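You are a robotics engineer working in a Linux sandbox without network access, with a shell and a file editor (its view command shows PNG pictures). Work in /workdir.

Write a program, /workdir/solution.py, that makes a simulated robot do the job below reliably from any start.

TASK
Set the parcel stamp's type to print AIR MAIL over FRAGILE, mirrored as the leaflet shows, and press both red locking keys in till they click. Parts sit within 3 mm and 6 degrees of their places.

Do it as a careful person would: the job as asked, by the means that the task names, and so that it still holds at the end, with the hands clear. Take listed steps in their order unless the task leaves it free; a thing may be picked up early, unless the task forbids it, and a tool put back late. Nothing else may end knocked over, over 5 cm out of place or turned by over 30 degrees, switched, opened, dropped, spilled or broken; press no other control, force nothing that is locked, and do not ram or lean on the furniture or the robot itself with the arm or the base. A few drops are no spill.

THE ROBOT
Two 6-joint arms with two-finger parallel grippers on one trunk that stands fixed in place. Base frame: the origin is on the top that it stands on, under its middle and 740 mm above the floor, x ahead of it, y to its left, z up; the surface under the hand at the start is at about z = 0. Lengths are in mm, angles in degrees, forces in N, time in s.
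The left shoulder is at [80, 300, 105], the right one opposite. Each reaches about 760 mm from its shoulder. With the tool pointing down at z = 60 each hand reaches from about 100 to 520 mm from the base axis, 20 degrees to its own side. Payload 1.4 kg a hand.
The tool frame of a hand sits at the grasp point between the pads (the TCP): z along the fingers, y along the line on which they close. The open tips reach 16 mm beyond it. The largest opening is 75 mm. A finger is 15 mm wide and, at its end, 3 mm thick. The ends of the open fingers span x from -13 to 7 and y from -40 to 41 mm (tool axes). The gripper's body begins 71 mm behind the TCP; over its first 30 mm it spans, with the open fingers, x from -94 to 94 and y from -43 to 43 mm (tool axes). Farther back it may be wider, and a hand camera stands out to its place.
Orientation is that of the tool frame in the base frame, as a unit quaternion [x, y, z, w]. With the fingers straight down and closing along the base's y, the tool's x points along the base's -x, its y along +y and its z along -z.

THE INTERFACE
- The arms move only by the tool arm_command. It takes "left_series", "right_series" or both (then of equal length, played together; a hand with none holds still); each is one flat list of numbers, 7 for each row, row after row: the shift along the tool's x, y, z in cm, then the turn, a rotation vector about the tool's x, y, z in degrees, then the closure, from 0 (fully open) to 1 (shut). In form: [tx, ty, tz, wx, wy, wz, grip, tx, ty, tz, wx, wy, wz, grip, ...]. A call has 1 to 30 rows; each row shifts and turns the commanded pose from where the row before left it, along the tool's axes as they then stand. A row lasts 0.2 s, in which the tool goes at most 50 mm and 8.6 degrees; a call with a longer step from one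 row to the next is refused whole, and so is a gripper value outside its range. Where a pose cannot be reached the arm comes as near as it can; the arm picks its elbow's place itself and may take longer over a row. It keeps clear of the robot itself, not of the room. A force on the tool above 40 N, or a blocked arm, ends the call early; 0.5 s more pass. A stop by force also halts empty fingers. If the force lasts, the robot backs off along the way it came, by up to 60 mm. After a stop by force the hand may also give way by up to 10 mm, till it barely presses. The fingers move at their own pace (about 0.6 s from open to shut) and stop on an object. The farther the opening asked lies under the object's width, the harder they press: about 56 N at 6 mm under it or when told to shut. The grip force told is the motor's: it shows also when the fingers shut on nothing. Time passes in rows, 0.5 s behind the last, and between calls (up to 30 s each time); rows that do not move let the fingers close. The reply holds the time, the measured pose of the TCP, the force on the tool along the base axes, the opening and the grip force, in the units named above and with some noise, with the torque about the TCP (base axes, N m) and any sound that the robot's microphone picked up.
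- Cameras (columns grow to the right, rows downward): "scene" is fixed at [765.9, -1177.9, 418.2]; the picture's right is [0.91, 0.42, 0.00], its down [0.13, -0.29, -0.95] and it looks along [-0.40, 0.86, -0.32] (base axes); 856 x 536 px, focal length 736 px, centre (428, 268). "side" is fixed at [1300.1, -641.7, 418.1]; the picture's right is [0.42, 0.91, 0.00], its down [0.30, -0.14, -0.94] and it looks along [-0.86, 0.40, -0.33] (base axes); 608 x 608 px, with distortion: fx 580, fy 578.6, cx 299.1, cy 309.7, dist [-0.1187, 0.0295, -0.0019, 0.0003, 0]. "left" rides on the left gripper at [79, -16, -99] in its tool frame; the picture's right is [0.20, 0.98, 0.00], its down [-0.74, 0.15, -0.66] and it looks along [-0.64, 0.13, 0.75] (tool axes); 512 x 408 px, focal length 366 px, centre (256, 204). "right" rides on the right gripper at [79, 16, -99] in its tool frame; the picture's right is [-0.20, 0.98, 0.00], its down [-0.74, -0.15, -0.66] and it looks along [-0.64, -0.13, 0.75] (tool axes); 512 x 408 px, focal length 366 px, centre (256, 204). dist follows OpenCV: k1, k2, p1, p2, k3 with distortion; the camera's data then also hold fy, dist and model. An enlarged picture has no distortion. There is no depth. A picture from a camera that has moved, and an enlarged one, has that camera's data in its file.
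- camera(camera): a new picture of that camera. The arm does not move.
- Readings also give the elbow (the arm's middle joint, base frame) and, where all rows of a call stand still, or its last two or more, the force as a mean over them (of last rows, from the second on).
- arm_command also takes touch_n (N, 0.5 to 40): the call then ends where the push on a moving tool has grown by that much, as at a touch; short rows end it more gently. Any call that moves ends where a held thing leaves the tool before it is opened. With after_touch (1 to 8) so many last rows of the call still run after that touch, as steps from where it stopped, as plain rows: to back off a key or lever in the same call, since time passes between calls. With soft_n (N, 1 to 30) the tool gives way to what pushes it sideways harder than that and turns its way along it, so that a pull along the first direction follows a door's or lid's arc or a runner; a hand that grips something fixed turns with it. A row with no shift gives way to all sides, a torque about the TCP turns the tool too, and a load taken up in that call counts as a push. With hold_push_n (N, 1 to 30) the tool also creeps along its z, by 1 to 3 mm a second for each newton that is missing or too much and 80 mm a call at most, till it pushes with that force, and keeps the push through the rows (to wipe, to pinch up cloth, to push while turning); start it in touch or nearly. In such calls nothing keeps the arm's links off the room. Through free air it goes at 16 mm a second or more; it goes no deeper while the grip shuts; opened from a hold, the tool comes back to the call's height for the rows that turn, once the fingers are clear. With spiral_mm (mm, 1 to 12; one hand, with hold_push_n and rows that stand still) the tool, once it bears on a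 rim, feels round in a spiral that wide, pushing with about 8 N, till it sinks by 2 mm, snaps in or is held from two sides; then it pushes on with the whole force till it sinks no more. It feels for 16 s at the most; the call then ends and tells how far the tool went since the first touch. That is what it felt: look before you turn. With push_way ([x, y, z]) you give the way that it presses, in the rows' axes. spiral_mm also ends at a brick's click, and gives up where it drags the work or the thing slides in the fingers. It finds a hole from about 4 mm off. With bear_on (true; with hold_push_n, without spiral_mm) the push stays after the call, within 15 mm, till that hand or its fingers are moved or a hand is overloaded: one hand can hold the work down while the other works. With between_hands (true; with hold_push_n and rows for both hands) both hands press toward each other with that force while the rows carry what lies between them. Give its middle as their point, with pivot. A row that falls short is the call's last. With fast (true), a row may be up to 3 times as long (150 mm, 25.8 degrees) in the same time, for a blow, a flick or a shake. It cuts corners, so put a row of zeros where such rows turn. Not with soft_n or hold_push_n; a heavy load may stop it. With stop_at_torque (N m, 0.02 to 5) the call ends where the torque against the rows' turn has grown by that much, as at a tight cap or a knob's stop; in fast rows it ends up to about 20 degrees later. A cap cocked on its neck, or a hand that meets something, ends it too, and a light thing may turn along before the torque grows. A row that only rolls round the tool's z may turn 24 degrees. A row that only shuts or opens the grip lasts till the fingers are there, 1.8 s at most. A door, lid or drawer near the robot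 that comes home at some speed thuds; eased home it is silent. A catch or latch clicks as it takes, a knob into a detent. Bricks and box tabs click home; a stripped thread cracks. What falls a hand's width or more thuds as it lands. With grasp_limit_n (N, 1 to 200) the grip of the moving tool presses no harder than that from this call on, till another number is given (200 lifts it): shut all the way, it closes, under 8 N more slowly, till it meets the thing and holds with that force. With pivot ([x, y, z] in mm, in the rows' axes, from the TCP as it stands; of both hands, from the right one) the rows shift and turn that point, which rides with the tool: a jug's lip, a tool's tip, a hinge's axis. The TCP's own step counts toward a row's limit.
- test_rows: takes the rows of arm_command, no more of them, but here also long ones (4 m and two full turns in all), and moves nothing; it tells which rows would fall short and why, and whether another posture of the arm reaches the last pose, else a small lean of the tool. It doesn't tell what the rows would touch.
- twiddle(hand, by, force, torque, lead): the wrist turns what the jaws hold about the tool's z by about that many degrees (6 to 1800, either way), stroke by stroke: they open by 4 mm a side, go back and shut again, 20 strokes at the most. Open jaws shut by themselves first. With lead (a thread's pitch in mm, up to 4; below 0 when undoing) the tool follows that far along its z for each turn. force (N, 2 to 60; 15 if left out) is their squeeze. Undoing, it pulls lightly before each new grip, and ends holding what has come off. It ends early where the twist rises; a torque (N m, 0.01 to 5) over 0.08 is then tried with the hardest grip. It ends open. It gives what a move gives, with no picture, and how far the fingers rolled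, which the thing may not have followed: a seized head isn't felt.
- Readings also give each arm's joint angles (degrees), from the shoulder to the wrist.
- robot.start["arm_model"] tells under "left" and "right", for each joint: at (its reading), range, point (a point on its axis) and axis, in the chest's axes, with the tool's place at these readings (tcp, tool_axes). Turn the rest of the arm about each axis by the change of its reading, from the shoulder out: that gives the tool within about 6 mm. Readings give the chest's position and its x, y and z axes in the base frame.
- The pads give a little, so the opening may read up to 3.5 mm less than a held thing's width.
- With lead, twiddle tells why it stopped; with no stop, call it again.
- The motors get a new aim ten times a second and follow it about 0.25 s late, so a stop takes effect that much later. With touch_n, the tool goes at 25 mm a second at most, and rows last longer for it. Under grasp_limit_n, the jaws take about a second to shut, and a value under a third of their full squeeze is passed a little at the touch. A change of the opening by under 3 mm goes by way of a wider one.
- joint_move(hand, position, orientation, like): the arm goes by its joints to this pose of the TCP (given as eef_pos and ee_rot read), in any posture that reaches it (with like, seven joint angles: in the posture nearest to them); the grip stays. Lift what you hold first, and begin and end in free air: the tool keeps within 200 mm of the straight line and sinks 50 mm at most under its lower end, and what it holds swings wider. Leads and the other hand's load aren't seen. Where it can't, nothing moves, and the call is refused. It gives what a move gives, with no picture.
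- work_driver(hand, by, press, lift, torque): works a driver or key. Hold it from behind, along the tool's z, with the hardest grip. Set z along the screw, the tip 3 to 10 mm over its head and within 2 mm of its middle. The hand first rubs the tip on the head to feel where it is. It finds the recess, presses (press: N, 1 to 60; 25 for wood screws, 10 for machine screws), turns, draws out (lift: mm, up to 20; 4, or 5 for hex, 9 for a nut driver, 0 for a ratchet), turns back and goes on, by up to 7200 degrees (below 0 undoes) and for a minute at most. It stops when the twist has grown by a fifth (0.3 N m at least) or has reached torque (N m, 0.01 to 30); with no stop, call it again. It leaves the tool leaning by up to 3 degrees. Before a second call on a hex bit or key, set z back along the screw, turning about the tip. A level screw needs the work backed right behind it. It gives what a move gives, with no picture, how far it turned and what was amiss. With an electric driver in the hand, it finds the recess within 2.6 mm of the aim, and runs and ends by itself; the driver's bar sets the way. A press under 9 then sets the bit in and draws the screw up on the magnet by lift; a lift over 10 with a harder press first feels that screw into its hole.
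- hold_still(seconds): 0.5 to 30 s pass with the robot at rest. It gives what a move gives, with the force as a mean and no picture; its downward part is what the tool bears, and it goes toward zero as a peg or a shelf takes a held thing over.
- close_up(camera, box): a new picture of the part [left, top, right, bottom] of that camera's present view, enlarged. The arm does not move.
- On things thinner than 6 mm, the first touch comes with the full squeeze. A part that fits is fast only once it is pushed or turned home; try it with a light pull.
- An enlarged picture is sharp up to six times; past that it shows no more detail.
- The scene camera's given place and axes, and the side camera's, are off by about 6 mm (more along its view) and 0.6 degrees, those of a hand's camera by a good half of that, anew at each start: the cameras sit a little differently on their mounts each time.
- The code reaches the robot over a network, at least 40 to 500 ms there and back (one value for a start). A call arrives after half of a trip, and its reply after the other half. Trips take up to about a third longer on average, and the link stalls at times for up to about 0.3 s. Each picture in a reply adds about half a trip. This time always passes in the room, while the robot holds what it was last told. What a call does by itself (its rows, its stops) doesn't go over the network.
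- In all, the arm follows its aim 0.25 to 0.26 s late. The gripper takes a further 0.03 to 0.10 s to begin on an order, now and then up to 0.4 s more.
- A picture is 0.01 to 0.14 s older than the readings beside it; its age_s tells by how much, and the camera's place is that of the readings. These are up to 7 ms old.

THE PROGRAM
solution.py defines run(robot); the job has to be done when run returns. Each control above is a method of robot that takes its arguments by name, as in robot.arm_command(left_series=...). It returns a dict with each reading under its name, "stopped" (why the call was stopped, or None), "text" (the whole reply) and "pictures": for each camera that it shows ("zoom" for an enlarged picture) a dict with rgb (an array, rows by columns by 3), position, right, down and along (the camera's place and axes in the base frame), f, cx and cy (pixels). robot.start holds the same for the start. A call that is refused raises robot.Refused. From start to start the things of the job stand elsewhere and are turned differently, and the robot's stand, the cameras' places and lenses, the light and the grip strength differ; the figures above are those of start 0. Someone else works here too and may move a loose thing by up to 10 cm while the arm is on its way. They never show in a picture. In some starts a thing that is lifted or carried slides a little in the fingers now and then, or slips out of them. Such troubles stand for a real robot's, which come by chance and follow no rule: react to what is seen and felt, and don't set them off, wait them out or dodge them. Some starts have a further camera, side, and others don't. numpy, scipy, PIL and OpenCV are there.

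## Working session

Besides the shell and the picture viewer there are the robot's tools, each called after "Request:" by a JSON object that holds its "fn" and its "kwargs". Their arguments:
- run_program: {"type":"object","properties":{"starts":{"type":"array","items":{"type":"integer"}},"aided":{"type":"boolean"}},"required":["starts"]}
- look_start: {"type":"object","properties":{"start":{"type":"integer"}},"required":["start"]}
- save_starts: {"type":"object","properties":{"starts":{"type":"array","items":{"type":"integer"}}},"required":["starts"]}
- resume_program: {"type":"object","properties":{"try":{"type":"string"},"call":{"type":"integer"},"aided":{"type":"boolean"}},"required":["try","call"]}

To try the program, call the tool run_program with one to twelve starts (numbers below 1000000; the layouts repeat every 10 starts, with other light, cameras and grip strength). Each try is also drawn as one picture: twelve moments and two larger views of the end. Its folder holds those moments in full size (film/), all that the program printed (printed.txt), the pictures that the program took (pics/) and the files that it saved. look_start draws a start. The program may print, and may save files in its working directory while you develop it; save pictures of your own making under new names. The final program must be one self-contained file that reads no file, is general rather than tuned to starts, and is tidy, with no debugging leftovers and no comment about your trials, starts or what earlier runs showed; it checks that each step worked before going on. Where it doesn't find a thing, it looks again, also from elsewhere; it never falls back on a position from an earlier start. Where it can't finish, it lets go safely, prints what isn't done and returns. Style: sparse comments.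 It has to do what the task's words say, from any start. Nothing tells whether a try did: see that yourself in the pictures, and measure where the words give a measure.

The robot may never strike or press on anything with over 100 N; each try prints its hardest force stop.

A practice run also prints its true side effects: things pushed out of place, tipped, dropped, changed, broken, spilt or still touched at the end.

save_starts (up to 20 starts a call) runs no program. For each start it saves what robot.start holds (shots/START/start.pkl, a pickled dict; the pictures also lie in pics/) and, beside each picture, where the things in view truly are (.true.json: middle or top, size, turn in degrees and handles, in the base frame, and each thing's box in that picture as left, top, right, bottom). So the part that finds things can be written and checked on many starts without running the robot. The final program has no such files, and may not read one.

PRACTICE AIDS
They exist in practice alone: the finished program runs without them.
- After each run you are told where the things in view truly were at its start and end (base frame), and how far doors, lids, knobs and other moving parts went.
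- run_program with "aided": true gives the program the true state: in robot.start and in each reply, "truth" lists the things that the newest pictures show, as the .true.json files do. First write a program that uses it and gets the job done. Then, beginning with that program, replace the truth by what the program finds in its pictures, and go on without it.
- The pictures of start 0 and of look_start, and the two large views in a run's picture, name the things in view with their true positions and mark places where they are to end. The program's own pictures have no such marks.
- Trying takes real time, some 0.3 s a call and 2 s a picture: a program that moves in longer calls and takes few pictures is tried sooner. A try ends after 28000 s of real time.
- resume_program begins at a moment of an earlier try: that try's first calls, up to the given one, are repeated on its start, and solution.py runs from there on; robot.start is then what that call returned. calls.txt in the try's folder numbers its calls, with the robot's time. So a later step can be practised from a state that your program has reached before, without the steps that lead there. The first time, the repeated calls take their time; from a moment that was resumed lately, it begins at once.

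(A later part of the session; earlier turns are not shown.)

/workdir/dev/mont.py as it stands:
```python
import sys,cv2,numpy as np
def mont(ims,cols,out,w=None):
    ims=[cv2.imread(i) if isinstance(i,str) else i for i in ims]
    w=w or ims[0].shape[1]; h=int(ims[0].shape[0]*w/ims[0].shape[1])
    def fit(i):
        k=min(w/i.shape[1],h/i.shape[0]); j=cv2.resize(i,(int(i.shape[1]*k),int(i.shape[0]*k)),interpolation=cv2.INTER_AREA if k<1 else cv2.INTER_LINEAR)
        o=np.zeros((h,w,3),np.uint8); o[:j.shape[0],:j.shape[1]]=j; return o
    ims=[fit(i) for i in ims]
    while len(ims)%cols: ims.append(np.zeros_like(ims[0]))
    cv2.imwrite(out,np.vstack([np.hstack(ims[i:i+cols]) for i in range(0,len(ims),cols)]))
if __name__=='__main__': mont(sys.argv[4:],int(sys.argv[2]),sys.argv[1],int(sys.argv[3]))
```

```bash
cd /workdir/src; cat p93*.py; cat ../dev/build.py ../dev/dbg.py ../dev/watch.py ../dev/ck.py ../dev/pics.py ../dev/t_meas.py
```

```text
# ---------------------------------------------------------------- the job

class Unfinished(Exception):
    """The job cannot go on."""


class Job:
    def __init__(self, robot):
        self.arm = Arm(robot)
        self.scene = Scene(self.arm)
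        self.troubles = Setback, robot.Refused
        self.hand = self.setter = None
        self.locked = [False] * len(TEXT)
        self.resurveys = 0

    def persist(self, step, tries, failure):
        """Repeats a step till it reports success, and recovers from each setback."""
        troubled = False
        for _ in range(tries):
            try:
                if troubled:
                    self.recover()
                troubled = False
                if step():
                    return
            except self.troubles:
                troubled = True
        raise Unfinished(failure)

    def recover(self):
        """Gets the hand clear and empty, and the stamp known again."""
        arm, scene = self.arm, self.scene
        if arm.T[2, 3] < 140:
            arm.line(shift(z=25) @ arm.T, 10)
        if scene.held:
            self.hand.feel_hold()
            self.hand.lay_aside(scene.stamp @ slot_of(0, 4))
        if scene.stamp_in_doubt:
            scene.review_stamp()

    def survey(self):
        scene = self.scene
        if not self.hand:
            scene.find_leaflet(scene.calibrate())
            self.hand = Hand(scene)
            self.setter = Setter(self.hand)
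        while scene.search(3):
            pass
        return True

    def name_blank(self):
        """A block is the blank if it has no letter on any side, or none on top while all letters are found."""
        scene = self.scene
        known = [part.kind for part in scene.parts + scene.set_parts()]
        wanted = [kind for row in TEXT for kind in row if kind in STROKES]
        complete = all(known.count(kind) >= wanted.count(kind) for kind in wanted)
        for part in sorted((part for part in scene.parts if part.kind is None), key=lambda part: -len(part.bare)):
            unseen = part.unseen_faces()
            if not len(unseen) or complete and unseen[0, 2] < .5 and len(part.bare) > 1:
                part.kind = BLANK
                part.face_toward(UP)
                return True
        return False

    def find(self, kind):
        """The part to pick next: a stray on the stamp, one of a kind, or a block to turn over for its letter."""
        scene = self.scene
        for _ in range(50):
            strays = [part for part in scene.parts if scene.on_stamp(part.place)]
            if strays:
                return min(strays, key=lambda part: 300 * part.setbacks + part.place @ scene.stamp[:3, 0])
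            alike = [part for part in scene.parts if part.kind == kind]
            if alike:
                return min(alike, key=lambda part: 300 * part.setbacks + norm(part.place - scene.stamp[:3, 3]))
            unread = [part for part in scene.parts if part.kind is None and kind != KEY]
            unread.sort(key=lambda part: (part.setbacks, norm(part.place - self.arm.T[:3, 3])))
            if any(scene.inspect(part) for part in unread) or kind == BLANK and self.name_blank() or scene.search(.3):
                continue
            for part in unread:
                if len(part.unseen_faces()) and part.setbacks < 3:
                    part.face_toward(part.unseen_faces()[0])
                    return part
            if self.resurveys == 3:
                raise Unfinished(f"no {kind} is to be found")
            self.resurveys += 1
            scene.unseen[:] = True
            scene.review_stamp()
        raise Setback("the search goes on too long")

    def step(self, row):
        """One pick toward the next place in a row; True once that place is filled."""
        scene = self.scene
        index = len(scene.rows[row])
        kind, slot = TEXT[row][index], slot_of(row, index)
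        part, heard = self.find(kind), self.arm.clicks
        part.setbacks += 1
        part.looks = 0
        if self.hand.fetch(part, scene.stamp @ slot):
            (self.setter.set_key if kind == KEY else self.setter.set_block)(row, slot)
            self.locked[row] = kind == KEY and self.arm.clicks > heard
        part.setbacks -= 1
        return len(scene.rows[row]) > index

    def lock(self, row):
        for along in (-.5, 2, -3):
            self.locked[row] = self.locked[row] or self.setter.lock(row, along)
        return True

    def work(self):
        self.arm.park_left()
        self.arm.line(polar(0, 300, 170, 5))
        self.persist(self.survey, 4, "the stamp cannot be found")
        for row, text in enumerate(TEXT):
            for kind in text:
                self.persist(lambda: self.step(row), 18, f"the {kind} of row {row + 1} cannot be set")
            self.persist(lambda: self.lock(row), 3, f"the key of row {row + 1} cannot be pressed")

    def withdraw(self):
        """Puts down what the hand holds, and takes it away from the stamp."""
        self.scene.stamp_in_doubt = False
        if self.scene.held:
            self.recover()
        return any(self.scene.reaches(polar(azimuth, 230, 220, 10)) for azimuth in (-35, -10, 15))

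    def report(self):
        for row, text in enumerate(TEXT):
            missing = text[len(self.scene.rows[row]):]
            if missing:
                print(f"Row {row + 1} still lacks: {', '.join(missing)}.")
            elif not self.locked[row]:
                print(f"The key of row {row + 1} has not clicked.")


def run(robot):
    job = Job(robot)
    for stage in (job.work, lambda: job.persist(job.withdraw, 4, "the hand cannot be withdrawn")):
        try:
            stage()
        except Unfinished as reason:
            print(f"Not done: {reason}.")
    job.report()
import sys,glob,base64
args=sys.argv[1:]; ck=[a for a in args if a.endswith('.z')]
parts=sorted(glob.glob('/workdir/src/p[0-9]*.py'))+['/workdir/dev/'+a for a in args if a not in ck]
s=''.join(open(p).read() for p in parts)
if ck: s+='\nSTATE="%s"\n'%base64.b64encode(open(ck[0],'rb').read()).decode()
compile(s,'solution.py','exec'); open('/workdir/solution.py','w').write(s)


import pickle,time
class Dbg:
    LOG=[]; tag=None; t0=0; truth={}
def note(*a):
    print(f'[{len(Dbg.LOG)} c{Dbg.calls} {time.process_time()-Dbg.t0:.0f}s]',*[np.round(x,2) if isinstance(x,(np.ndarray,float,np.floating)) else x for x in a])
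class Spy:
    def __init__(s,robot): s.r=robot; s.start=robot.start; s.Refused=robot.Refused; Dbg.calls=0; Dbg.t0=time.process_time()
    def __getattr__(s,k):
        f=getattr(s.r,k)
        def g(**kw):
            Dbg.calls+=1; r=f(**kw)
            if r.get('truth'): Dbg.truth=r['truth']
            return r
        return g
_look=Arm.look
def _lk(s,box=None):
    v=_look(s,box); Dbg.LOG.append(dict(T=v.T,told=v.told,open=v.opening,tag=Dbg.tag,hand=v.hand,call=Dbg.calls)); return v
Arm.look=_lk
def pdesc(p):
    up=abs(p.T[2,:3]).argmax()
    return f"{p.kind}@{p.place.round().astype(int).tolist()} {'xyz'[up]}{'+' if p.T[2,up]>0 else '-'} yaw{heading(p.T[:,0 if up else 1]):.0f}"
def dump(sc,name='log.pkl'):
    arm=sc.arm
    pickle.dump(dict(log=Dbg.LOG,white=sc.white,stamp=sc.stamp,leaflet=sc.leaflet,x=arm.calibration.x,mount=arm.calibration.mount,trays=sc.trays,green=sc.green,unseen=sc.unseen,parts=[(p.kind,p.T,p.bare) for p in sc.parts]),open(name,'wb'))
import io,base64,zlib
class _P(pickle.Pickler):
    def persistent_id(s,o):
        if isinstance(o,Spy): return 'robot'
        if isinstance(o,type) and o.__name__=='Refused': return 'Refused'
        if isinstance(o,type) and globals().get(o.__name__) is o and o.__module__==Spy.__module__: return o.__name__
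        if isinstance(o,np.ndarray) and o.ndim==3 and o.shape[:2]==(408,512): return 'none'
def checkpoint(obj):
    f=io.BytesIO(); _P(f,4).dump((obj,Dbg.calls)); open(f'ck_{Dbg.calls:04d}.z','wb').write(zlib.compress(f.getvalue()))
def restore(robot):
    class U(pickle.Unpickler):
        def persistent_load(s,n): return robot if n=='robot' else robot.Refused if n=='Refused' else None if n=='none' else globals()[n]
    obj,Dbg.calls=U(io.BytesIO(zlib.decompress(base64.b64decode(STATE)))).load(); return obj
STATE=None
def watch(cls,name,fmt=None):
    f=getattr(cls,name)
    def g(s,*a,**k):
        try: r=f(s,*a,**k)
        except Setback as e: note('!',name,e); raise
        x=fmt(s,r,*a,**k) if fmt else [r]
        if x: note(name,*x)
        return r
    setattr(cls,name,g)
watch(Scene,'reread',lambda s,r,p:(r,pdesc(p),round(p.bottom,1)))
watch(Scene,'lose',lambda s,r,p,*a:(pdesc(p),))
watch(Scene,'inspect',lambda s,r,p:r and (pdesc(p),sorted(p.bare)))
watch(Scene,'review_stamp',lambda s,r:(s.stamp[:3,3].round(1),[pdesc(p) for p in s.parts if s.on_stamp(p.place)]))
watch(Hand,'plan',lambda s,g,p,*a:(p.kind,g and f'final={g.final} b{g.bonus:.2f} p{g.pitch}>{g.release} o{g.opening:.0f} e{g.ease:.1f}'))
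watch(Hand,'plan_drag',lambda s,r,p:(ik(r[0]).round(),r[1].round()))
Dbg.q=[]
def _wrap(name,pick):
    f=globals()[name]
    def g(*a,**k):
        r=f(*a,**k); Dbg.q.append(pick(r)); return r
    globals()[name]=g
_wrap('fit_held',lambda r:r[1]); _wrap('fit_rails',lambda r:r.quality())
_fc=fit_cuboid
def fit_cuboid(*a,**k):
    r=_fc(*a,**k); Dbg.fits=getattr(Dbg,'fits',[])[-2:]+[r]; return r
watch(Hand,'check_hold',lambda s,q,*a:(Dbg.q[-1],s.arm.opening,s.scene.held.place.round(1),np.degrees(np.arcsin((s.arm.T@s.scene.held.T)[2,:3].clip(-1,1))).round()))
watch(Setter,'press',lambda s,h,T:(T[:2,3].round(1),'h',h,s.held_at()[:2,3].round(1),'F',s.arm.force[2]))
watch(Setter,'measure',lambda s,v,*a:(bool(v),Dbg.q[-1],s.stamp[:3,3].round(1),heading(s.stamp[:,0]),'cam%+.0f'%(level(s.arm.T[:3,0])@s.stamp[:3,0])))
watch(Setter,'slide',lambda s,r,x:(x,s.held_at()[:3,3].round(1)))
def _sf(s,r,v,p):
    f=max(Dbg.fits,key=Fit.quality); return (p.kind,r,(apply(inv(s.stamp),f.T[:3,3])-p.place).round(1),'q',f.quality())
watch(Setter,'standing',_sf)
watch(Setter,'lock',lambda s,r,*a:(str(r),a))
watch(Job,'find',lambda s,r,k:(k,pdesc(r)))
watch(Job,'recover')
def _sv(s,r):
    checkpoint(s); return [pdesc(p) for p in s.scene.parts]
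watch(Job,'survey',_sv)
_step=Job.step
def _st(s,row):
    try: return _step(s,row)
    except s.troubles as e: note('!! SETBACK',e); raise
Job.step=_st
_note=Arm.note
def _nt(s,r):
    _note(s,r)
    if r.get('stopped'): note('STOP',r['stopped'][:110])
    for l in r.get('text','').splitlines():
        if not l.startswith(('left','right_','right joints','stop','chest','clock')) and l.strip() and 'pic' not in l: note('TEXT',l[:150])
Arm.note=_nt
_allows=Arm.allows
def _al(s,*a):
    r=_allows(s,*a)
    if not r: note('refused')
    return r
Arm.allows=_al
_run=run
def run(robot):
    _init=Job.__init__
    def init(s,r): _init(s,r); Dbg.job=s
    Job.__init__=init
    try: _run(Spy(robot))
    finally: dump(Dbg.job.scene); note('END',[len(r) for r in Dbg.job.scene.rows],Dbg.job.locked)
from lib import *
import zlib,io
class FakeRobot:
    class Refused(Exception): pass
def loadck(path):
    class U(pickle.Unpickler):
        def persistent_load(s,n): return FakeRobot if n=='robot' else FakeRobot.Refused if n=='Refused' else None if n=='none' else globals()[n]
    obj,calls=U(io.BytesIO(zlib.decompress(open(path,'rb').read()))).load(); return obj
def pdesc(p):
    up=abs(p.T[2,:3]).argmax()
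    return f"{p.kind}@{p.place.round().astype(int).tolist()} {'xyz'[up]}{'+' if p.T[2,up]>0 else '-'} yaw{heading(p.T[:,0 if up else 1]):.0f}"
import sys,glob,cv2
from mont import mont
run=sys.argv[1]; F=[f for f in sorted(glob.glob(f'/workdir/runs/{run}*/pics/*.png'),key=lambda f:int(f.split('/')[-1].split('_')[0])) if '/000_' not in f]
idx=[]
for a in sys.argv[2].split(','):
    idx+=list(range(int(a.split(':')[0]),int(a.split(':')[1])+1)) if ':' in a else [int(a)]
ims=[]
for i in idx:
    im=cv2.imread(F[i-1 if i>0 else i]); cv2.putText(im,str(i),(4,22),0,.8,(0,0,255),2); ims.append(im)
cols=int(sys.argv[3]) if len(sys.argv)>3 else 3
mont(ims,cols,'/workdir/v/a.png',int(sys.argv[4]) if len(sys.argv)>4 else None)
from ck import *
import re
def measures(run):
    L=loadrun('../runs/'+run); j=loadck(sorted(glob.glob(f'../runs/{run}/ck_*.z'))[0]); S=j.scene.stamp
    out_=[]; rows=[[],[]]; held=None; lines=open(f'../runs/{run}/printed.txt').read().splitlines(); kind=None
    for n,l in enumerate(lines):
        m=re.match(r'\[(\d+) .*?\] (\w+) (.*)',l)
        if not m: continue
        i=int(m[1])
        if m[2]=='find': kind=m[3].split()[0]
        if m[2]=='check_hold': held=np.array([float(x) for x in re.search(r'\[([^\]]*)\]',m[3])[1].split()])
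        if m[2]=='measure':
            e=L['log'][i-1]; row=int(len(rows[0])==9); isheld=10<e['open']<24
            if e['open']>24 and e['open']<40 and len(rows[row])<len(TEXT[row]): rows[row].append(Part(TEXT[row][len(rows[row])],slot_of(row,len(rows[row]))))
            out_.append((i,e,[list(r) for r in rows],held if isheld else None,l))
    return L,S,out_
if __name__=='__main__':
    print(ik(polar(-35,230,220,10)))
    L,S,M=measures('027_start9'); print(S[:3,3],heading(S[:,0]))
    ims=[]
    for i,e,rows,held,l in M:
        v=mkview(e); b=copy.copy(v)
        for p in rows[0]+rows[1]: b.hide(p.at(S@p.T).corners(),2*v.scale(S[:3,3]))
        if held is not None: b.hide(apply(v.hand,held+corners((-11,-10,-13),(11,10,13))),4)
        f=fit_rails(b,S); c=np.linalg.inv(f.information+np.diag(1/np.square([2,2,1.5,.2,.2,.6])))[:3,:3]; c=S[:3,:3].T@c@S[:3,:3]
        ac=abs(f.along[:,1])>.5
        print(i,[len(r) for r in rows],'held' if held is not None else '    ','cam%+.0f'%(level(v.hand[:3,0])@S[:3,0]),apply(inv(S),f.T[:3,3]).round(1),np.sqrt(np.diag(c)).round(2),f'q{f.quality():.2f} n{f.hits.sum():.0f} x{f.hits[ac].sum():.0f}/{f.seen[ac].sum()}')
        if i in (128,130,138,171,181,201):
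            im=show(v,f.T,rail_edges(apply(inv(f.T),v.eye))); im[b.free==0]//=2; ims.append((255*(im/255)**.7).astype(np.uint8))
    out(ims,3,440)
```

```bash
cd /workdir/runs/027_start9; ls | head -20; grep -v -E "reread|TEXT|refused" printed.txt | cut -c1-170 | head -150
```

```text
calls.txt
ck_0159.z
film
film.png
log.pkl
pics
printed.txt
solution.py
[65 c159 31s] survey A@[150, -16, 11] z+ yaw119 I@[280, -25, 11] z+ yaw76 None@[143, 146, 11] z+ yaw87 F@[273, 239, 11] z+ yaw101 L@[400, -387, 11] z+ yaw99 G@[421, -211,
[65 c159 31s] find A A@[165, -102, 11] z+ yaw-78
[65 c160 31s] plan A final=True b-0.12 p0>0 o30 e1.5
[67 c165 32s] plan A final=True b-0.12 p0>0 o36 e1.5
[69 c173 32s] check_hold 1.72 19.0 [ 1.   0.6 16.5] [-1.  0. 88.]
[70 c177 33s] measure True 0.72 [ 263.4 -197.5   77. ] -88.99 cam+1
[70 c177 33s] check_hold 1.54 19.0 [ 1.2  0.4 16.6] [ 1. -0. 88.]
[70 c181 33s] press [59.4 20. ] h 0.95 [58.8 20.1] F 4.2
[70 c186 33s] slide 64.38 [63.7 20.7  0. ]
[71 c189 34s] measure True 0.74 [ 264.6 -197.2   76.6] -89.3 cam+1
[71 c189 34s] standing A -0.25 [-0.3 -0.4  0.3] q 0.58
[71 c189 34s] find I I@[159, -187, 11] z+ yaw170
[71 c192 34s] plan I final=True b-0.19 p12>12 o36 e1.6
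[72 c195 35s] lose I@[159, -187, 11] z+ yaw170
[73 c196 35s] !! SETBACK the part is not where it was
[73 c197 35s] recover None
[73 c197 35s] find I I@[366, -261, 11] z+ yaw112
[73 c198 35s] plan I final=True b-0.09 p6>6 o25 e1.5
[76 c204 36s] plan I final=True b-0.12 p0>0 o36 e1.5
[78 c213 36s] check_hold 1.74 19.2 [ 2.4  0.7 15.6] [ 0. -0. 89.]
[79 c217 37s] measure True 0.72 [ 264.4 -197.9   77. ] -89.0 cam+1
[79 c217 38s] check_hold 1.46 19.2 [ 2.7  0.9 15.6] [ 1.  0. 88.]
[79 c222 38s] press [42.9 20. ] h 2.19 [43.6 19.4] F 7.2
[79 c227 38s] slide 48.12 [47.8 20.5  1.3]
[80 c230 38s] measure True 0.73 [ 264.6 -198.6   77. ] -88.97 cam+1
[80 c230 38s] standing I -3.0 [-3.  -0.4  0.2] q 0.77
[80 c230 38s] find R R@[437, -170, 11] z+ yaw118
[80 c231 39s] plan R final=True b-0.09 p6>6 o36 e1.3
[83 c237 39s] plan R final=True b-0.09 p6>6 o36 e1.3
[85 c246 40s] check_hold 1.76 18.9 [-5.   0.4 17. ] [-1. -0. 89.]
[86 c251 41s] measure True 0.76 [ 264.6 -199.3   76.3] -88.95 cam-1
[86 c251 41s] check_hold 1.61 18.9 [-5.   0.3 17.4] [-2.  0. 87.]
[86 c257 41s] press [23.9 20. ] h 2.92 [24.4 19.7] F 9.1
[86 c260 41s] slide 31.87 [32.  20.1  1.8]
[87 c263 42s] measure True 0.67 [ 264.2 -197.6   77.9] -88.84 cam-1
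[87 c263 42s] standing R -1.68 [-1.7 -0.3  0.3] q 0.79
[88 c266 44s] inspect None@[292, -374, 11] z+ yaw74 [(0, 1), (1, 1), (2, 1)]
[89 c269 46s] inspect A@[146, 149, 20] z+ yaw-93 [(0, 1), (1, -1)]
[92 c274 50s] find blank blank@[292, -374, 11] z+ yaw74
[92 c275 50s] plan blank final=True b-0.19 p12>12 o36 e1.7
[94 c280 51s] plan blank final=True b-0.19 p12>12 o36 e1.7
[96 c289 52s] check_hold 1.79 18.7 [ 2.5  0.8 16.2] [-0. -0. 89.]
[97 c294 53s] measure True 0.77 [ 265.7 -198.    77.1] -89.17 cam+1
[97 c294 53s] check_hold 1.52 18.7 [ 2.   0.2 16. ] [-1. -0. 88.]
[97 c300 53s] press [ 8.9 20. ] h 2.58 [10.  20.1] F 7.2
[97 c305 53s] slide 15.62 [14.4 20.8  2. ]
[98 c308 54s] measure True 0.78 [ 265.3 -197.9   76.9] -89.2 cam+1
[98 c308 54s] standing blank -1.93 [-1.9 -0.6  0.2] q 0.81
[98 c308 54s] find M M@[447, -274, 11] z+ yaw178
[98 c309 54s] plan M final=True b-0.19 p12>12 o36 e1.8
[100 c314 54s] plan M final=True b-0.19 p12>12 o36 e1.8
[102 c323 55s] check_hold 1.78 19.1 [ 2.9  0.7 15.3] [-1. -0. 89.]
[103 c327 56s] measure True 0.73 [ 265.6 -197.1   77.3] -88.96 cam+1
[103 c327 56s] check_hold 1.39 19.1 [ 2.6  0.2 15.2] [-0.  0. 88.]
[103 c333 56s] press [-7.6 20. ] h 3.27 [-7.7 20.2] F 6.3
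[103 c338 56s] slide -0.63 [-1.1 21.2  2.6]
[104 c341 57s] measure True 0.76 [ 265.9 -198.1   77.1] -89.17 cam+1
[104 c341 57s] standing M -2.82 [-2.8 -0.5 -0. ] q 0.7
[104 c341 57s] find A A@[150, -16, 11] z+ yaw119
[104 c342 57s] plan A final=True b-0.09 p6>6 o36 e1.3
[106 c347 58s] plan A final=True b-0.09 p6>6 o36 e1.3
[108 c354 58s] check_hold 1.75 19.1 [-5.   0.3 17.8] [ 1. -0. 89.]
[109 c359 59s] measure True 0.61 [ 265.9 -198.3   77.5] -88.92 cam-1
[109 c359 60s] check_hold 1.63 19.1 [-5.   0.4 18.2] [-2.  0. 87.]
[109 c365 60s] press [-24.7  20. ] h 0.9 [-24.   19.5] F 4.8
[109 c370 60s] slide -16.88 [-16.3  19.2   0.6]
[110 c373 60s] measure True 0.7 [ 264.9 -198.1   76.8] -88.9 cam-1
[110 c373 61s] standing A -1.92 [-1.9 -0.2  0.2] q 0.69
[110 c373 61s] find I I@[127, -105, 11] z+ yaw171
[110 c374 61s] plan I final=True b-0.19 p12>12 o36 e1.9
[112 c379 61s] plan I final=True b-0.19 p12>12 o36 e1.9
[114 c387 62s] check_hold 1.73 19.3 [ 3.3  0.9 17.3] [ 1. -0. 88.]
[115 c391 63s] measure True 0.77 [ 266.7 -197.9   77.5] -89.2 cam+1
[115 c391 63s] check_hold 1.61 19.3 [ 2.5  0.3 15.5] [-7.  0. 83.]
[115 c397 63s] press [-40.  20.] h 3.95 [-39.7  18.9] F 9.5
[115 c402 63s] slide -33.13 [-34.4  21.    2.9]
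[116 c405 64s] measure True 0.7 [ 266.7 -198.8   77.4] -89.24 cam+1
[116 c405 64s] standing I 0.51 [ 0.5 -0.4  0.1] q 0.76
[116 c405 64s] find L L@[367, -300, 12] z+ yaw124
[116 c406 64s] plan L final=True b-0.19 p12>12 o36 e1.9
[118 c411 65s] plan L final=True b-0.19 p12>12 o36 e1.9
[120 c418 65s] check_hold 1.76 19.0 [ 2.6  0.7 16.5] [ 0. -0. 89.]
[121 c422 66s] measure True 0.75 [ 267.  -197.8   77.5] -89.17 cam+1
[121 c422 66s] check_hold 1.62 19.0 [ 1.9  0.4 13. ] [-11.   1.  79.]
[121 c428 66s] press [-54.4  20. ] h 6.48 [-53.4  20.2] F 14.1
[121 c434 66s] press [-54.4  18.2] h 6.71 [-54.8  18.2] F 16.2
[121 c439 66s] press [-54.4  21.8] h 6.32 [-53.   20.4] F 15.4
[121 c445 66s] press [-54.4  16.5] h 6.59 [-54.1  17.6] F 18.4
[121 c451 66s] press [-54.4  23.5] h 6.9 [-52.3  20.6] F 20.7
[121 c451 66s] !! SETBACK the part does not go into the channel
[122 c455 68s] check_hold 1.78 19.0 [ 2.5  0.7 16.7] [ 1. -0. 88.]
[123 c461 70s] review_stamp [ 267.  -197.8   77.5] []
[123 c461 70s] recover None
[123 c461 70s] find L L@[400, -387, 11] z+ yaw99
[123 c462 70s] plan L final=True b-0.19 p12>12 o36 e1.9
[125 c467 70s] plan L final=True b-0.19 p12>12 o36 e1.9
[127 c476 71s] check_hold 1.72 18.7 [ 2.6  0.6 16. ] [ 0. -0. 89.]
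[128 c480 71s] measure True 0.76 [ 267.  -197.6   77.7] -89.22 cam+1
[128 c480 71s] check_hold 1.55 18.7 [ 2.6  0.1 14.9] [-2.  0. 87.]
[128 c486 71s] press [-54.4  20. ] h 3.39 [-54.1  19.6] F 6.9
[128 c491 71s] slide -49.38 [-51.   21.    2.7]
[129 c492 72s] measure True 0.8 [ 267.6 -199.5   77.3] -89.34 cam+1
[129 c492 72s] standing L -0.03 [-0.  -0.5 -0. ] q 0.99
[130 c495 73s] measure True 0.74 [ 267.1 -198.6   77.6] -89.27 cam+1
[130 c495 73s] standing L -2.82 [-2.8 -0.7 -0.1] q 0.74
[130 c495 73s] find key key@[170, -233, 10] z+ yaw98
[130 c496 74s] plan key final=True b-0.12 p0>0 o25 e1.4
[132 c501 74s] plan key final=True b-0.12 p0>0 o25 e1.5
[133 c505 74s] !! SETBACK the part is not between the fingers
[133 c506 74s] recover None
[133 c506 74s] find key key@[293, -552, 19] z+ yaw154
[133 c507 74s] plan key final=True b-0.19 p12>12 o36 e1.9
[135 c512 75s] plan key final=True b-0.19 p12>12 o36 e1.9
[137 c521 75s] check_hold 1.85 19.3 [ 3.4  0.6 17.9] [ 1. -0. 88.]
[138 c525 76s] measure True 0.7 [ 267.8 -198.    79.1] -88.81 cam+1
[138 c525 76s] check_hold 1.58 19.3 [ 3.   0.5 17.6] [-17.   0.  73.]
[138 c531 76s] press [-64.4  20. ] h 0.56 [-63.9  19.9] F 1.9
[138 c536 77s] slide -66.5 [-65.8  19.5   0.5]
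[139 c539 77s] measure True 0.71 [ 266.4 -199.    79.6] -88.78 cam+1
[139 c539 77s] standing key -0.18 [-0.2 -0.5  0. ] q 0.62
[140 c543 78s] measure True 0.72 [ 267.9 -198.8   79. ] -88.92 cam+1
[140 c550 78s] lock True (0, -0.5)
[140 c550 78s] find F F@[273, 239, 11] z+ yaw101
[140 c551 80s] plan F final=False b0.00 p46>31 o36 e2.0
[142 c556 83s] plan F final=False b0.00 p46>31 o36 e2.0
[143 c560 84s] !! SETBACK the part does not lie as it seemed
[143 c561 84s] recover None
[143 c561 84s] find F F@[276, 239, 19] z+ yaw89
[143 c562 86s] plan F final=False b0.00 p38>25 o36 e2.0
[145 c567 89s] plan F final=False b0.00 p38>25 o36 e2.0
[147 c576 90s] check_hold 1.8 19.0 [ 6.7  0.4 15.1] [ 0. -0. 89.]
[148 c579 90s] check_hold 1.86 19.0 [ 6.9  0.4 14.6] [-13.  -0.  77.]
[148 c582 90s] find F F@[357, -61, 11] z+ yaw116
[148 c583 90s] plan F final=True b-0.09 p6>6 o36 e1.2
[150 c588 90s] plan F final=True b-0.09 p6>6 o36 e1.2
[152 c597 91s] check_hold 1.76 19.1 [-4.8  0.3 18.1] [ 0. -0. 89.]
[153 c602 92s] measure True 0.64 [ 264.5 -197.3   77.6] -89.1 cam-1
[153 c602 92s] check_hold 1.63 19.1 [-4.8  0.4 18.4] [-2.  0. 88.]
[153 c606 92s] press [ 51. -20.] h -0.34 [ 51.5 -19.8] F 3.6
[153 c610 92s] slide 56.18 [ 56.5 -19.2  -0.9]
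[154 c613 93s] measure True 0.84 [ 264.3 -198.1   77.3] -89.3 cam-1
[154 c613 93s] standing F -2.67 [-2.7  0.6 -0.2] q 0.81
[154 c613 93s] find R R@[433, -438, 11] z+ yaw-162
[154 c614 93s] plan R final=True b-0.19 p12>12 o36 e1.5
[156 c619 93s] plan R final=True b-0.19 p12>12 o36 e1.5
[158 c626 94s] check_hold 1.78 18.8 [ 1.7  0.8 16.2] [ 0. -0. 89.]
[159 c630 94s] measure True 0.6 [ 265.2 -198.3   80.1] -89.42 cam+1
[159 c630 94s] check_hold 1.4 18.8 [ 1.6  0.4 16.6] [ 1.  0. 88.]
[159 c634 95s] press [ 32.3 -20. ] h -0.58 [ 31.4 -20. ] F 1.4
[159 c639 95s] slide 39.93 [ 39.3 -19.4  -1.1]
```

```bash
cd /workdir/runs/027_start9; grep -v -E "reread|TEXT|refused" printed.txt | cut -c1-150 | sed -n 151,235p; cat ../../dev/lib.py
```

```text
[160 c642 95s] measure True 0.71 [ 265.4 -198.4   77.7] -89.57 cam+1
[160 c642 95s] standing R 3.57 [ 3.6  0.  -0.3] q 0.79
[160 c642 95s] find A A@[146, 149, 20] z+ yaw-93
[160 c643 96s] plan A final=False b0.00 p38>25 o36 e2.0
[162 c649 99s] plan A final=False b0.00 p38>25 o36 e2.0
[164 c657 99s] check_hold 1.87 18.7 [ 0.7  0.8 23. ] [-2. -0. 88.]
[165 c660 99s] check_hold 1.86 18.7 [ 1.   0.9 22.5] [11. -1. 79.]
[165 c663 99s] find A A@[121, 63, 11] z+ yaw-93
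[165 c664 99s] plan A final=True b-0.19 p12>12 o36 e1.6
[167 c669 100s] plan A final=True b-0.19 p12>12 o36 e1.6
[169 c678 100s] check_hold 1.7 19.0 [ 2.2  0.7 15. ] [-1. -0. 88.]
[170 c683 101s] measure True 0.76 [ 265.4 -197.5   77.6] -89.06 cam+1
[170 c683 101s] check_hold 1.58 19.0 [ 2.3  0.3 14.8] [ 0. -0. 88.]
[170 c688 101s] press [ 18.7 -20. ] h 2.73 [ 17.5 -19.6] F 3.4
[170 c690 101s] slide 23.68 [ 23.3 -19.    3. ]
[171 c693 101s] measure True 0.6 [ 265.6 -199.8   81.1] -89.41 cam+1
[171 c693 101s] standing A 0.9 [ 0.9  0.1 -0. ] q 0.58
[171 c693 101s] find G G@[422, -212, 13] z+ yaw54
[171 c694 104s] plan G final=False b0.00 p10>10 o36 e2.0
[173 c700 108s] plan G final=False b0.00 p10>10 o36 e2.0
[175 c707 108s] check_hold 1.78 18.8 [ 6.2  0.7 17.3] [ 0. -0. 89.]
[176 c711 108s] check_hold 1.77 18.8 [ 6.4  0.7 17. ] [ 0. -0. 88.]
[176 c714 108s] find G G@[408, -418, 11] z+ yaw55
[176 c715 108s] plan G final=True b-0.19 p12>12 o36 e1.6
[178 c720 108s] plan G final=True b-0.19 p12>12 o36 e1.6
[180 c728 109s] check_hold 1.75 18.9 [ 3.6  0.6 18. ] [ 1.  0. 88.]
[181 c733 109s] measure True 0.95 [ 265.7 -201.7   80.2] -89.14 cam+1
[181 c733 110s] check_hold 1.47 18.9 [ 3.5  0.3 18.1] [ 0.  0. 88.]
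[181 c737 110s] STOP stopped in row 4 (right hand): the force on the tool passed its limit at 46 N (the readings are from after the
[181 c737 110s] press [  2.4 -20. ] h 16.23 [  2.6 -21.9] F 13.6
[181 c740 110s] STOP stopped in row 6 (right hand): the force on the tool passed its limit at 40 N (the readings are from after the
[181 c740 110s] press [  2.4 -21.8] h 14.33 [  0.9 -22.1] F 12.4
[181 c745 110s] STOP stopped in row 6 (right hand): the force on the tool passed its limit at 42 N (the readings are from after the
[181 c745 110s] press [  2.4 -18.2] h 13.79 [  2.5 -18.7] F 4.1
[181 c748 110s] STOP stopped in row 7 (right hand): the force on the tool passed its limit at 42 N (the readings are from after the
[181 c748 110s] press [  2.4 -23.5] h 14.26 [  2.4 -23.9] F 3.7
[181 c754 110s] press [  2.4 -16.5] h 11.93 [  2.5 -18. ] F 35.6
[181 c759 110s] slide 7.43 [  4.  -15.5  12.5]
[182 c762 110s] measure True 0.63 [ 266.  -203.3   80.8] -89.15 cam+1
[182 c762 110s] standing G 3.2 [ 3.2  0.4 -0.1] q 0.67
[182 c762 110s] find I I@[280, -25, 11] z+ yaw76
[182 c763 110s] plan I final=True b-0.19 p12>12 o36 e1.6
[184 c768 111s] plan I final=True b-0.19 p12>12 o36 e1.7
[186 c777 111s] check_hold 1.67 19.2 [ 3.7  0.5 15.5] [-1. -0. 89.]
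[187 c781 112s] measure True 0.89 [ 265.9 -201.7   81.2] -89.0 cam+1
[187 c781 112s] check_hold 1.4 19.2 [ 3.4  0.1 15.7] [ 0. -1. 88.]
[187 c784 112s] STOP stopped in row 4 (right hand): the force on the tool passed its limit at 46 N (the readings are from after the
[187 c784 112s] press [-13.8 -20. ] h 19.51 [-10.1 -22.9] F 16.2
[187 c788 112s] STOP stopped in row 4 (right hand): the force on the tool passed its limit at 50 N (the readings are from after the
[187 c788 112s] press [-13.8 -21.8] h 19.02 [-11.1 -23.2] F 16.6
[187 c791 112s] STOP stopped in row 4 (right hand): the force on the tool passed its limit at 46 N (the readings are from after the
[187 c791 112s] press [-13.8 -18.2] h 19.15 [-10.5 -23. ] F 16.6
[187 c796 112s] STOP stopped in row 4 (right hand): the force on the tool passed its limit at 49 N (the readings are from after the
[187 c796 112s] press [-13.8 -23.5] h 18.95 [-11.5 -23.1] F 16.7
[187 c799 112s] STOP stopped in row 4 (right hand): the force on the tool passed its limit at 46 N (the readings are from after the
[187 c799 112s] press [-13.8 -16.5] h 19.37 [-11.5 -22.7] F 17.4
[187 c799 112s] !! SETBACK the part does not go into the channel
[188 c803 115s] check_hold 1.79 19.2 [ 3.9  0.4 14.9] [ 2. -0. 87.]
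[189 c809 116s] review_stamp [ 265.9 -201.7   81.2] []
[189 c809 116s] recover None
[189 c809 116s] find I I@[141, -12, 11] z+ yaw-104
[189 c810 116s] plan I final=True b-0.19 p12>12 o36 e1.7
[191 c815 117s] plan I final=True b-0.19 p12>12 o36 e1.7
[193 c824 117s] check_hold 1.78 19.0 [ 4.8  0.7 17.6] [-0. -0. 89.]
[194 c828 118s] measure True 0.92 [ 265.5 -201.8   80.4] -88.98 cam+1
[194 c828 119s] check_hold 1.46 19.0 [ 5.4  0.8 16.5] [-0. -0. 88.]
[194 c834 119s] STOP stopped in row 4 (right hand): the force on the tool passed its limit at 43 N (the readings are from after the
[194 c834 119s] press [-13.8 -20. ] h 16.45 [-19.  -18.2] F 14.5
[194 c837 119s] press [-13.8 -21.8] h -1.79 [-18.3 -19.6] F 7.7
[194 c842 119s] slide -8.82 [-14.8 -18.3  -2.7]
[195 c845 120s] measure True 0.82 [ 265.3 -202.4   81.1] -89.06 cam+1
[195 c845 120s] standing I -6.32 [-6.3 -0.3 -0.1] q 0.63
[195 c845 120s] find L L@[407, -297, 11] z+ yaw123
[195 c846 120s] plan L final=True b-0.33 p24>24 o36 e2.0
[197 c851 120s] plan L final=True b-0.33 p24>24 o36 e2.0
[199 c860 121s] check_hold 1.74 19.1 [ 4.3  0.8 16.3] [-0.  0. 89.]
[200 c864 122s] measure True 0.95 [ 266.7 -202.4   78.3] -89.34 cam+1
[200 c864 122s] check_hold 1.58 19.1 [ 3.2  0.2 15.2] [-7. -0. 83.]
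[200 c869 122s] press [-36.1 -20. ] h 2.97 [-38.  -18.3] F 9.5
[200 c874 122s] slide -25.07 [-34.5 -17.8   2.7]
[201 c877 122s] measure True 0.71 [ 265.8 -202.1   81.9] -89.21 cam+1
[201 c877 123s] standing L 1.27 [ 1.3 -0.6  0. ] q 0.81
[201 c877 123s] find E E@[353, -152, 11] z+ yaw-1
[201 c878 124s] plan E final=False b0.00 p10>10 o36 e2.0
[202 c881 125s] lose E@[353, -152, 11] z+ yaw-1
import glob,pickle,json,sys,time,os
for _f in sorted(glob.glob('/workdir/src/p[0-9]*.py')): exec(compile(open(_f).read(),_f,'exec'))
from util import load,dataset
from mont import mont
np.set_printoptions(precision=2,suppress=True,linewidth=170)
def rgb(v): return np.clip(np.exp(v.log)-10,0,255).astype(np.uint8)
def show(v,T,S,col=(0,255,0),im=None,k=1):
    im=cv2.resize(rgb(v),None,fx=k,fy=k,interpolation=cv2.INTER_CUBIC) if im is None else im
    for a,b,*_ in S:
        P=apply(T,[a,b])
        if ((P-v.eye)@v.T[:3,2]).min()<10: continue
        p,q=(v.project(P)+.5)*k-.5
        if max(abs(p).max(),abs(q).max())<1e4: cv2.line(im,tuple((p*16).astype(int)),tuple((q*16).astype(int)),col,1,cv2.LINE_AA,4)
    return im
def box_lines(sz):
    h=np.array(sz)/2; S=[]
    for i in range(3):
        for u in (-1,1):
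            for v in (-1,1): S.append([np.roll([-1,u,v],i)*h,np.roll([1,u,v],i)*h])
    return np.array(S)
def out(ims,cols,w=None,name='a'): mont([np.ascontiguousarray(i[:,:,::-1]) for i in ims],cols,f'/workdir/v/{name}.png',w)
def mask_hand(v,cal,grow=4):
    T=v.T@inv(cal.mount)
    for h in finger_hulls(v.opening)+[corners((-94,-43,-84),(7,43,-64))]: v.hide(apply(T,h),grow)
def loadrun(run):
    L=pickle.load(open(run+'/log.pkl','rb')); F=[f for f in sorted(glob.glob(run+'/pics/*.png'),key=lambda f:int(f.split('/')[-1].split('_')[0])) if '/000_' not in f]
    if len(F)==len(L['log'])+1: F=F[1:]
    assert len(F)==len(L['log']),(len(F),len(L['log']))
    for e,f in zip(L['log'],F): e['file']=f
    return L
def mkview(e,T=None):
    v=View(load(e['file']),e['open']); v.T=e['T'] if T is None else T; v.hand=v.T@inv(e['T'])@e['hand']
    for hull in finger_hulls(v.opening)+[corners((-94,-43,-84),(7,43,-64))]: v.hide(apply(v.hand,hull),3*v.f/366)
    return v
```

```bash
cd /workdir/dev; OMP_NUM_THREADS=1 python3 t_meas.py; python3 pics.py 027_start9 128,129,130,138,139,140,153,159,171 3 440
```

```text
[-35.    -4.69  86.04  88.65  90.     0.  ]
[ 265.39 -196.98   76.  ] -89.35553007555701
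70 [0, 0] held cam+1 [ 0.6 -2.   1. ] [0.1  0.05 0.13] q0.73 n240 x26/40
71 [1, 0]      cam+1 [ 1.9 -1.2 -1.1] [0.1  0.04 0.15] q0.57 n256 x23/39
79 [1, 0] held cam+1 [ 0.9 -1.   1. ] [0.08 0.04 0.1 ] q0.71 n292 x18/30
80 [2, 0]      cam+1 [ 1.2 -1.3 -0.8] [0.08 0.04 0.12] q0.61 n312 x25/47
86 [2, 0] held cam-1 [ 0.4 -0.3  1.8] [0.62 0.04 0.13] q0.64 n237 x1/1
87 [3, 0]      cam-1 [ 1.3 -1.5  1.1] [0.38 0.05 0.17] q0.71 n233 x7/7
97 [3, 0] held cam+1 [0.3 0.3 1.1] [0.43 0.04 0.1 ] q0.76 n290 x16/24
98 [4, 0]      cam+1 [ 1.  -0.1  0.9] [0.32 0.03 0.07] q0.77 n415 x19/25
103 [4, 0] held cam+1 [0.  0.3 1.3] [0.33 0.04 0.09] q0.74 n264 x23/31
104 [5, 0]      cam+1 [1.  0.5 1.1] [0.27 0.04 0.08] q0.78 n356 x27/35
109 [5, 0] held cam-1 [1.4 0.2 1.1] [0.07 0.06 0.17] q0.62 n218 x17/27
110 [6, 0]      cam-1 [0.6 0.1 2.5] [0.12 0.08 0.2 ] q0.65 n222 x5/14
115 [6, 0] held cam+1 [0.8 1.3 1.4] [0.25 0.06 0.11] q0.75 n194 x25/25
116 [7, 0]      cam+1 [1.8 1.3 1.4] [0.18 0.04 0.1 ] q0.74 n256 x39/45
121 [7, 0] held cam+1 [0.7 1.6 1.5] [0.2  0.07 0.13] q0.77 n172 x25/27
128 [7, 0] held cam+1 [0.6 1.6 1.6] [0.2  0.07 0.13] q0.77 n171 x25/27
129 [7, 0] held cam+1 [2.6 2.1 1.3] [0.23 0.06 0.1 ] q0.79 n184 x25/26
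130 [8, 0]      cam+1 [1.6 1.7 1.6] [0.19 0.06 0.13] q0.72 n187 x29/37
138 [8, 0] held cam+1 [0.4 1.9 1.9] [0.17 0.1  0.17] q0.78 n142 x24/28
139 [9, 0]      cam+1 [1.4 0.5 2.2] [0.11 0.1  0.2 ] q0.75 n144 x38/40
140 [9, 0]      cam+1 [1.  1.9 1.9] [0.19 0.1  0.17] q0.77 n140 x24/32
153 [9, 0] held cam-1 [-1.9 -0.4  3.9] [0.37 0.06 0.16] q0.71 n135 x2/3
154 [9, 1]      cam-1 [ 1.1 -1.1  1.3] [0.21 0.06 0.16] q0.82 n167 x14/14
159 [9, 1] held cam+1 [ 0.3 -0.3  1.4] [0.12 0.09 0.18] q0.62 n86 x25/37
160 [9, 2]      cam+1 [ 0.8 -0.   1.5] [0.12 0.04 0.14] q0.67 n170 x40/52
170 [9, 2] held cam+1 [3.4 0.1 3.7] [0.71 0.06 0.29] q0.67 n75 x13/16
171 [9, 3]      cam+1 [0.5 0.2 3.4] [0.69 0.04 0.21] q0.55 n141 x13/28
181 [9, 3] held cam+1 [2.9 0.3 3.2] [0.77 0.04 0.29] q0.77 n79 x10/15
182 [9, 4]      cam+1 [-2.6  0.4  1.9] [0.6  0.05 0.17] q0.63 n128 x9/27
187 [9, 4] held cam+1 [2.6 0.4 3.7] [0.54 0.04 0.25] q0.79 n73 x13/13
194 [9, 4] held cam+1 [ 2.2 -0.   2.4] [0.62 0.04 0.27] q0.79 n70 x7/7
195 [9, 5]      cam+1 [ 2.9 -0.2  3.3] [0.52 0.03 0.21] q0.70 n157 x30/30
200 [9, 5] held cam+1 [ 0.   1.  -2.7] [2.   0.09 1.47] q0.95 n69 x0/0
201 [9, 6]      cam+1 [2.1 0.3 4.1] [0.69 0.06 0.24] q0.67 n64 x16/23
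```

View /workdir/v/a.png

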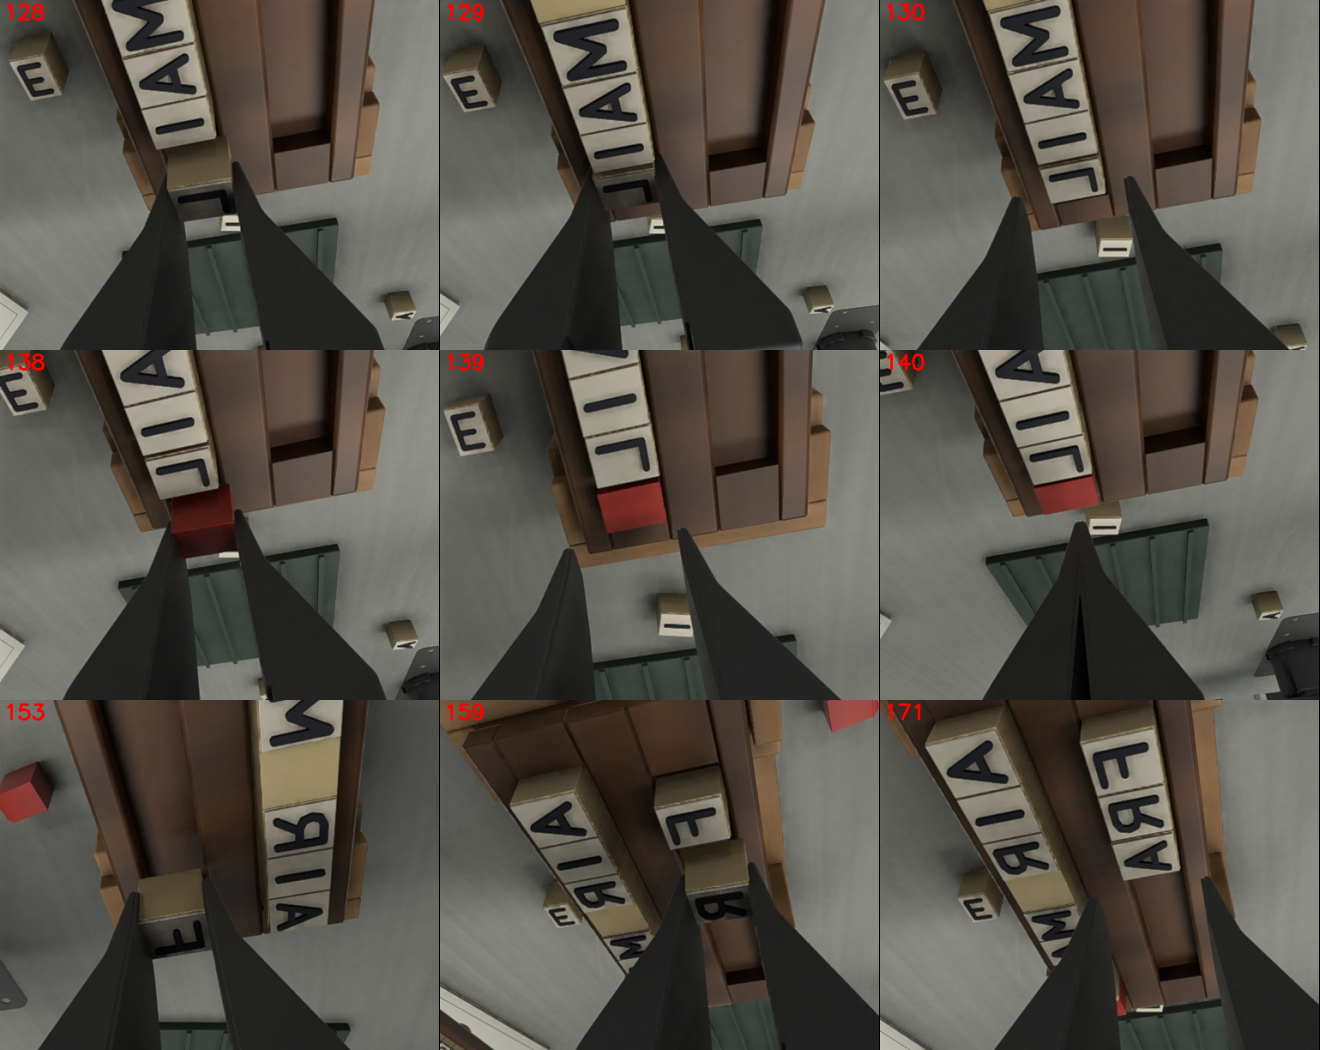

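```bash
cd /workdir/runs/027_start9; grep -v -E "TEXT" printed.txt | cut -c1-150 | awk '/find E/{f=1} f' | head -24; tail -12 printed.txt | cut -c1-150; cd ../../dev; python3 pics.py 027_start9 202,203,204,62,63,64 3 440; ls ../start0/pics ../shots | head -40
```

```text
[201 c877 123s] find E E@[353, -152, 11] z+ yaw-1
[201 c878 124s] plan E final=False b0.00 p10>10 o36 e2.0
[202 c881 125s] reread False E@[353, -152, 11] z+ yaw-1 0.0
[202 c881 125s] lose E@[353, -152, 11] z+ yaw-1
[203 c882 125s] !! SETBACK the part is not where it was
[203 c883 125s] recover None
[208 c895 127s] find E E@[357, -154, 11] z+ yaw-1
[208 c896 129s] plan E final=False b0.00 p10>10 o36 e2.0
[209 c900 129s] reread False E@[357, -154, 11] z+ yaw-1 0.0
[209 c900 129s] lose E@[357, -154, 11] z+ yaw-1
[210 c901 129s] !! SETBACK the part is not where it was
[210 c902 129s] recover None
[214 c912 133s] reread True E@[353, -151, 11] z+ yaw-1 0.0
[214 c912 133s] inspect E@[353, -151, 11] z+ yaw-1 [(1, -1)]
[214 c912 133s] find E E@[353, -151, 11] z+ yaw-1
[214 c913 135s] plan E final=False b0.00 p10>10 o36 e2.0
[215 c916 135s] reread False E@[353, -151, 11] z+ yaw-1 0.0
[215 c916 135s] lose E@[353, -151, 11] z+ yaw-1
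[216 c917 135s] !! SETBACK the part is not where it was
[216 c918 135s] recover None
[219 c925 138s] find E E@[354, -153, 11] z+ yaw-1
[219 c926 140s] plan E final=False b0.00 p10>10 o36 e2.0
[220 c929 140s] reread False E@[354, -153, 11] z+ yaw-1 0.0
[220 c929 140s] lose E@[354, -153, 11] z+ yaw-1
[298 c1189 201s] refused
[298 c1190 201s] refused
[298 c1191 201s] refused
[298 c1192 201s] refused
[298 c1193 201s] refused
[298 c1194 201s] refused
[298 c1195 201s] refused
[298 c1196 201s] refused
[298 c1197 201s] refused
Not done: the hand cannot be withdrawn.
Row 2 still lacks: E, key.
[298 c1197 201s] END [9, 6] [True, False]
../shots:
0
1
10
11
12
13
14
15
16
17
18
19
2
3
4
5
6
7
8
9

../start0/pics:
000_left.json
000_left.png
000_right.json
000_right.png
000_scene.json
000_scene.png
000_side.json
000_side.png
```

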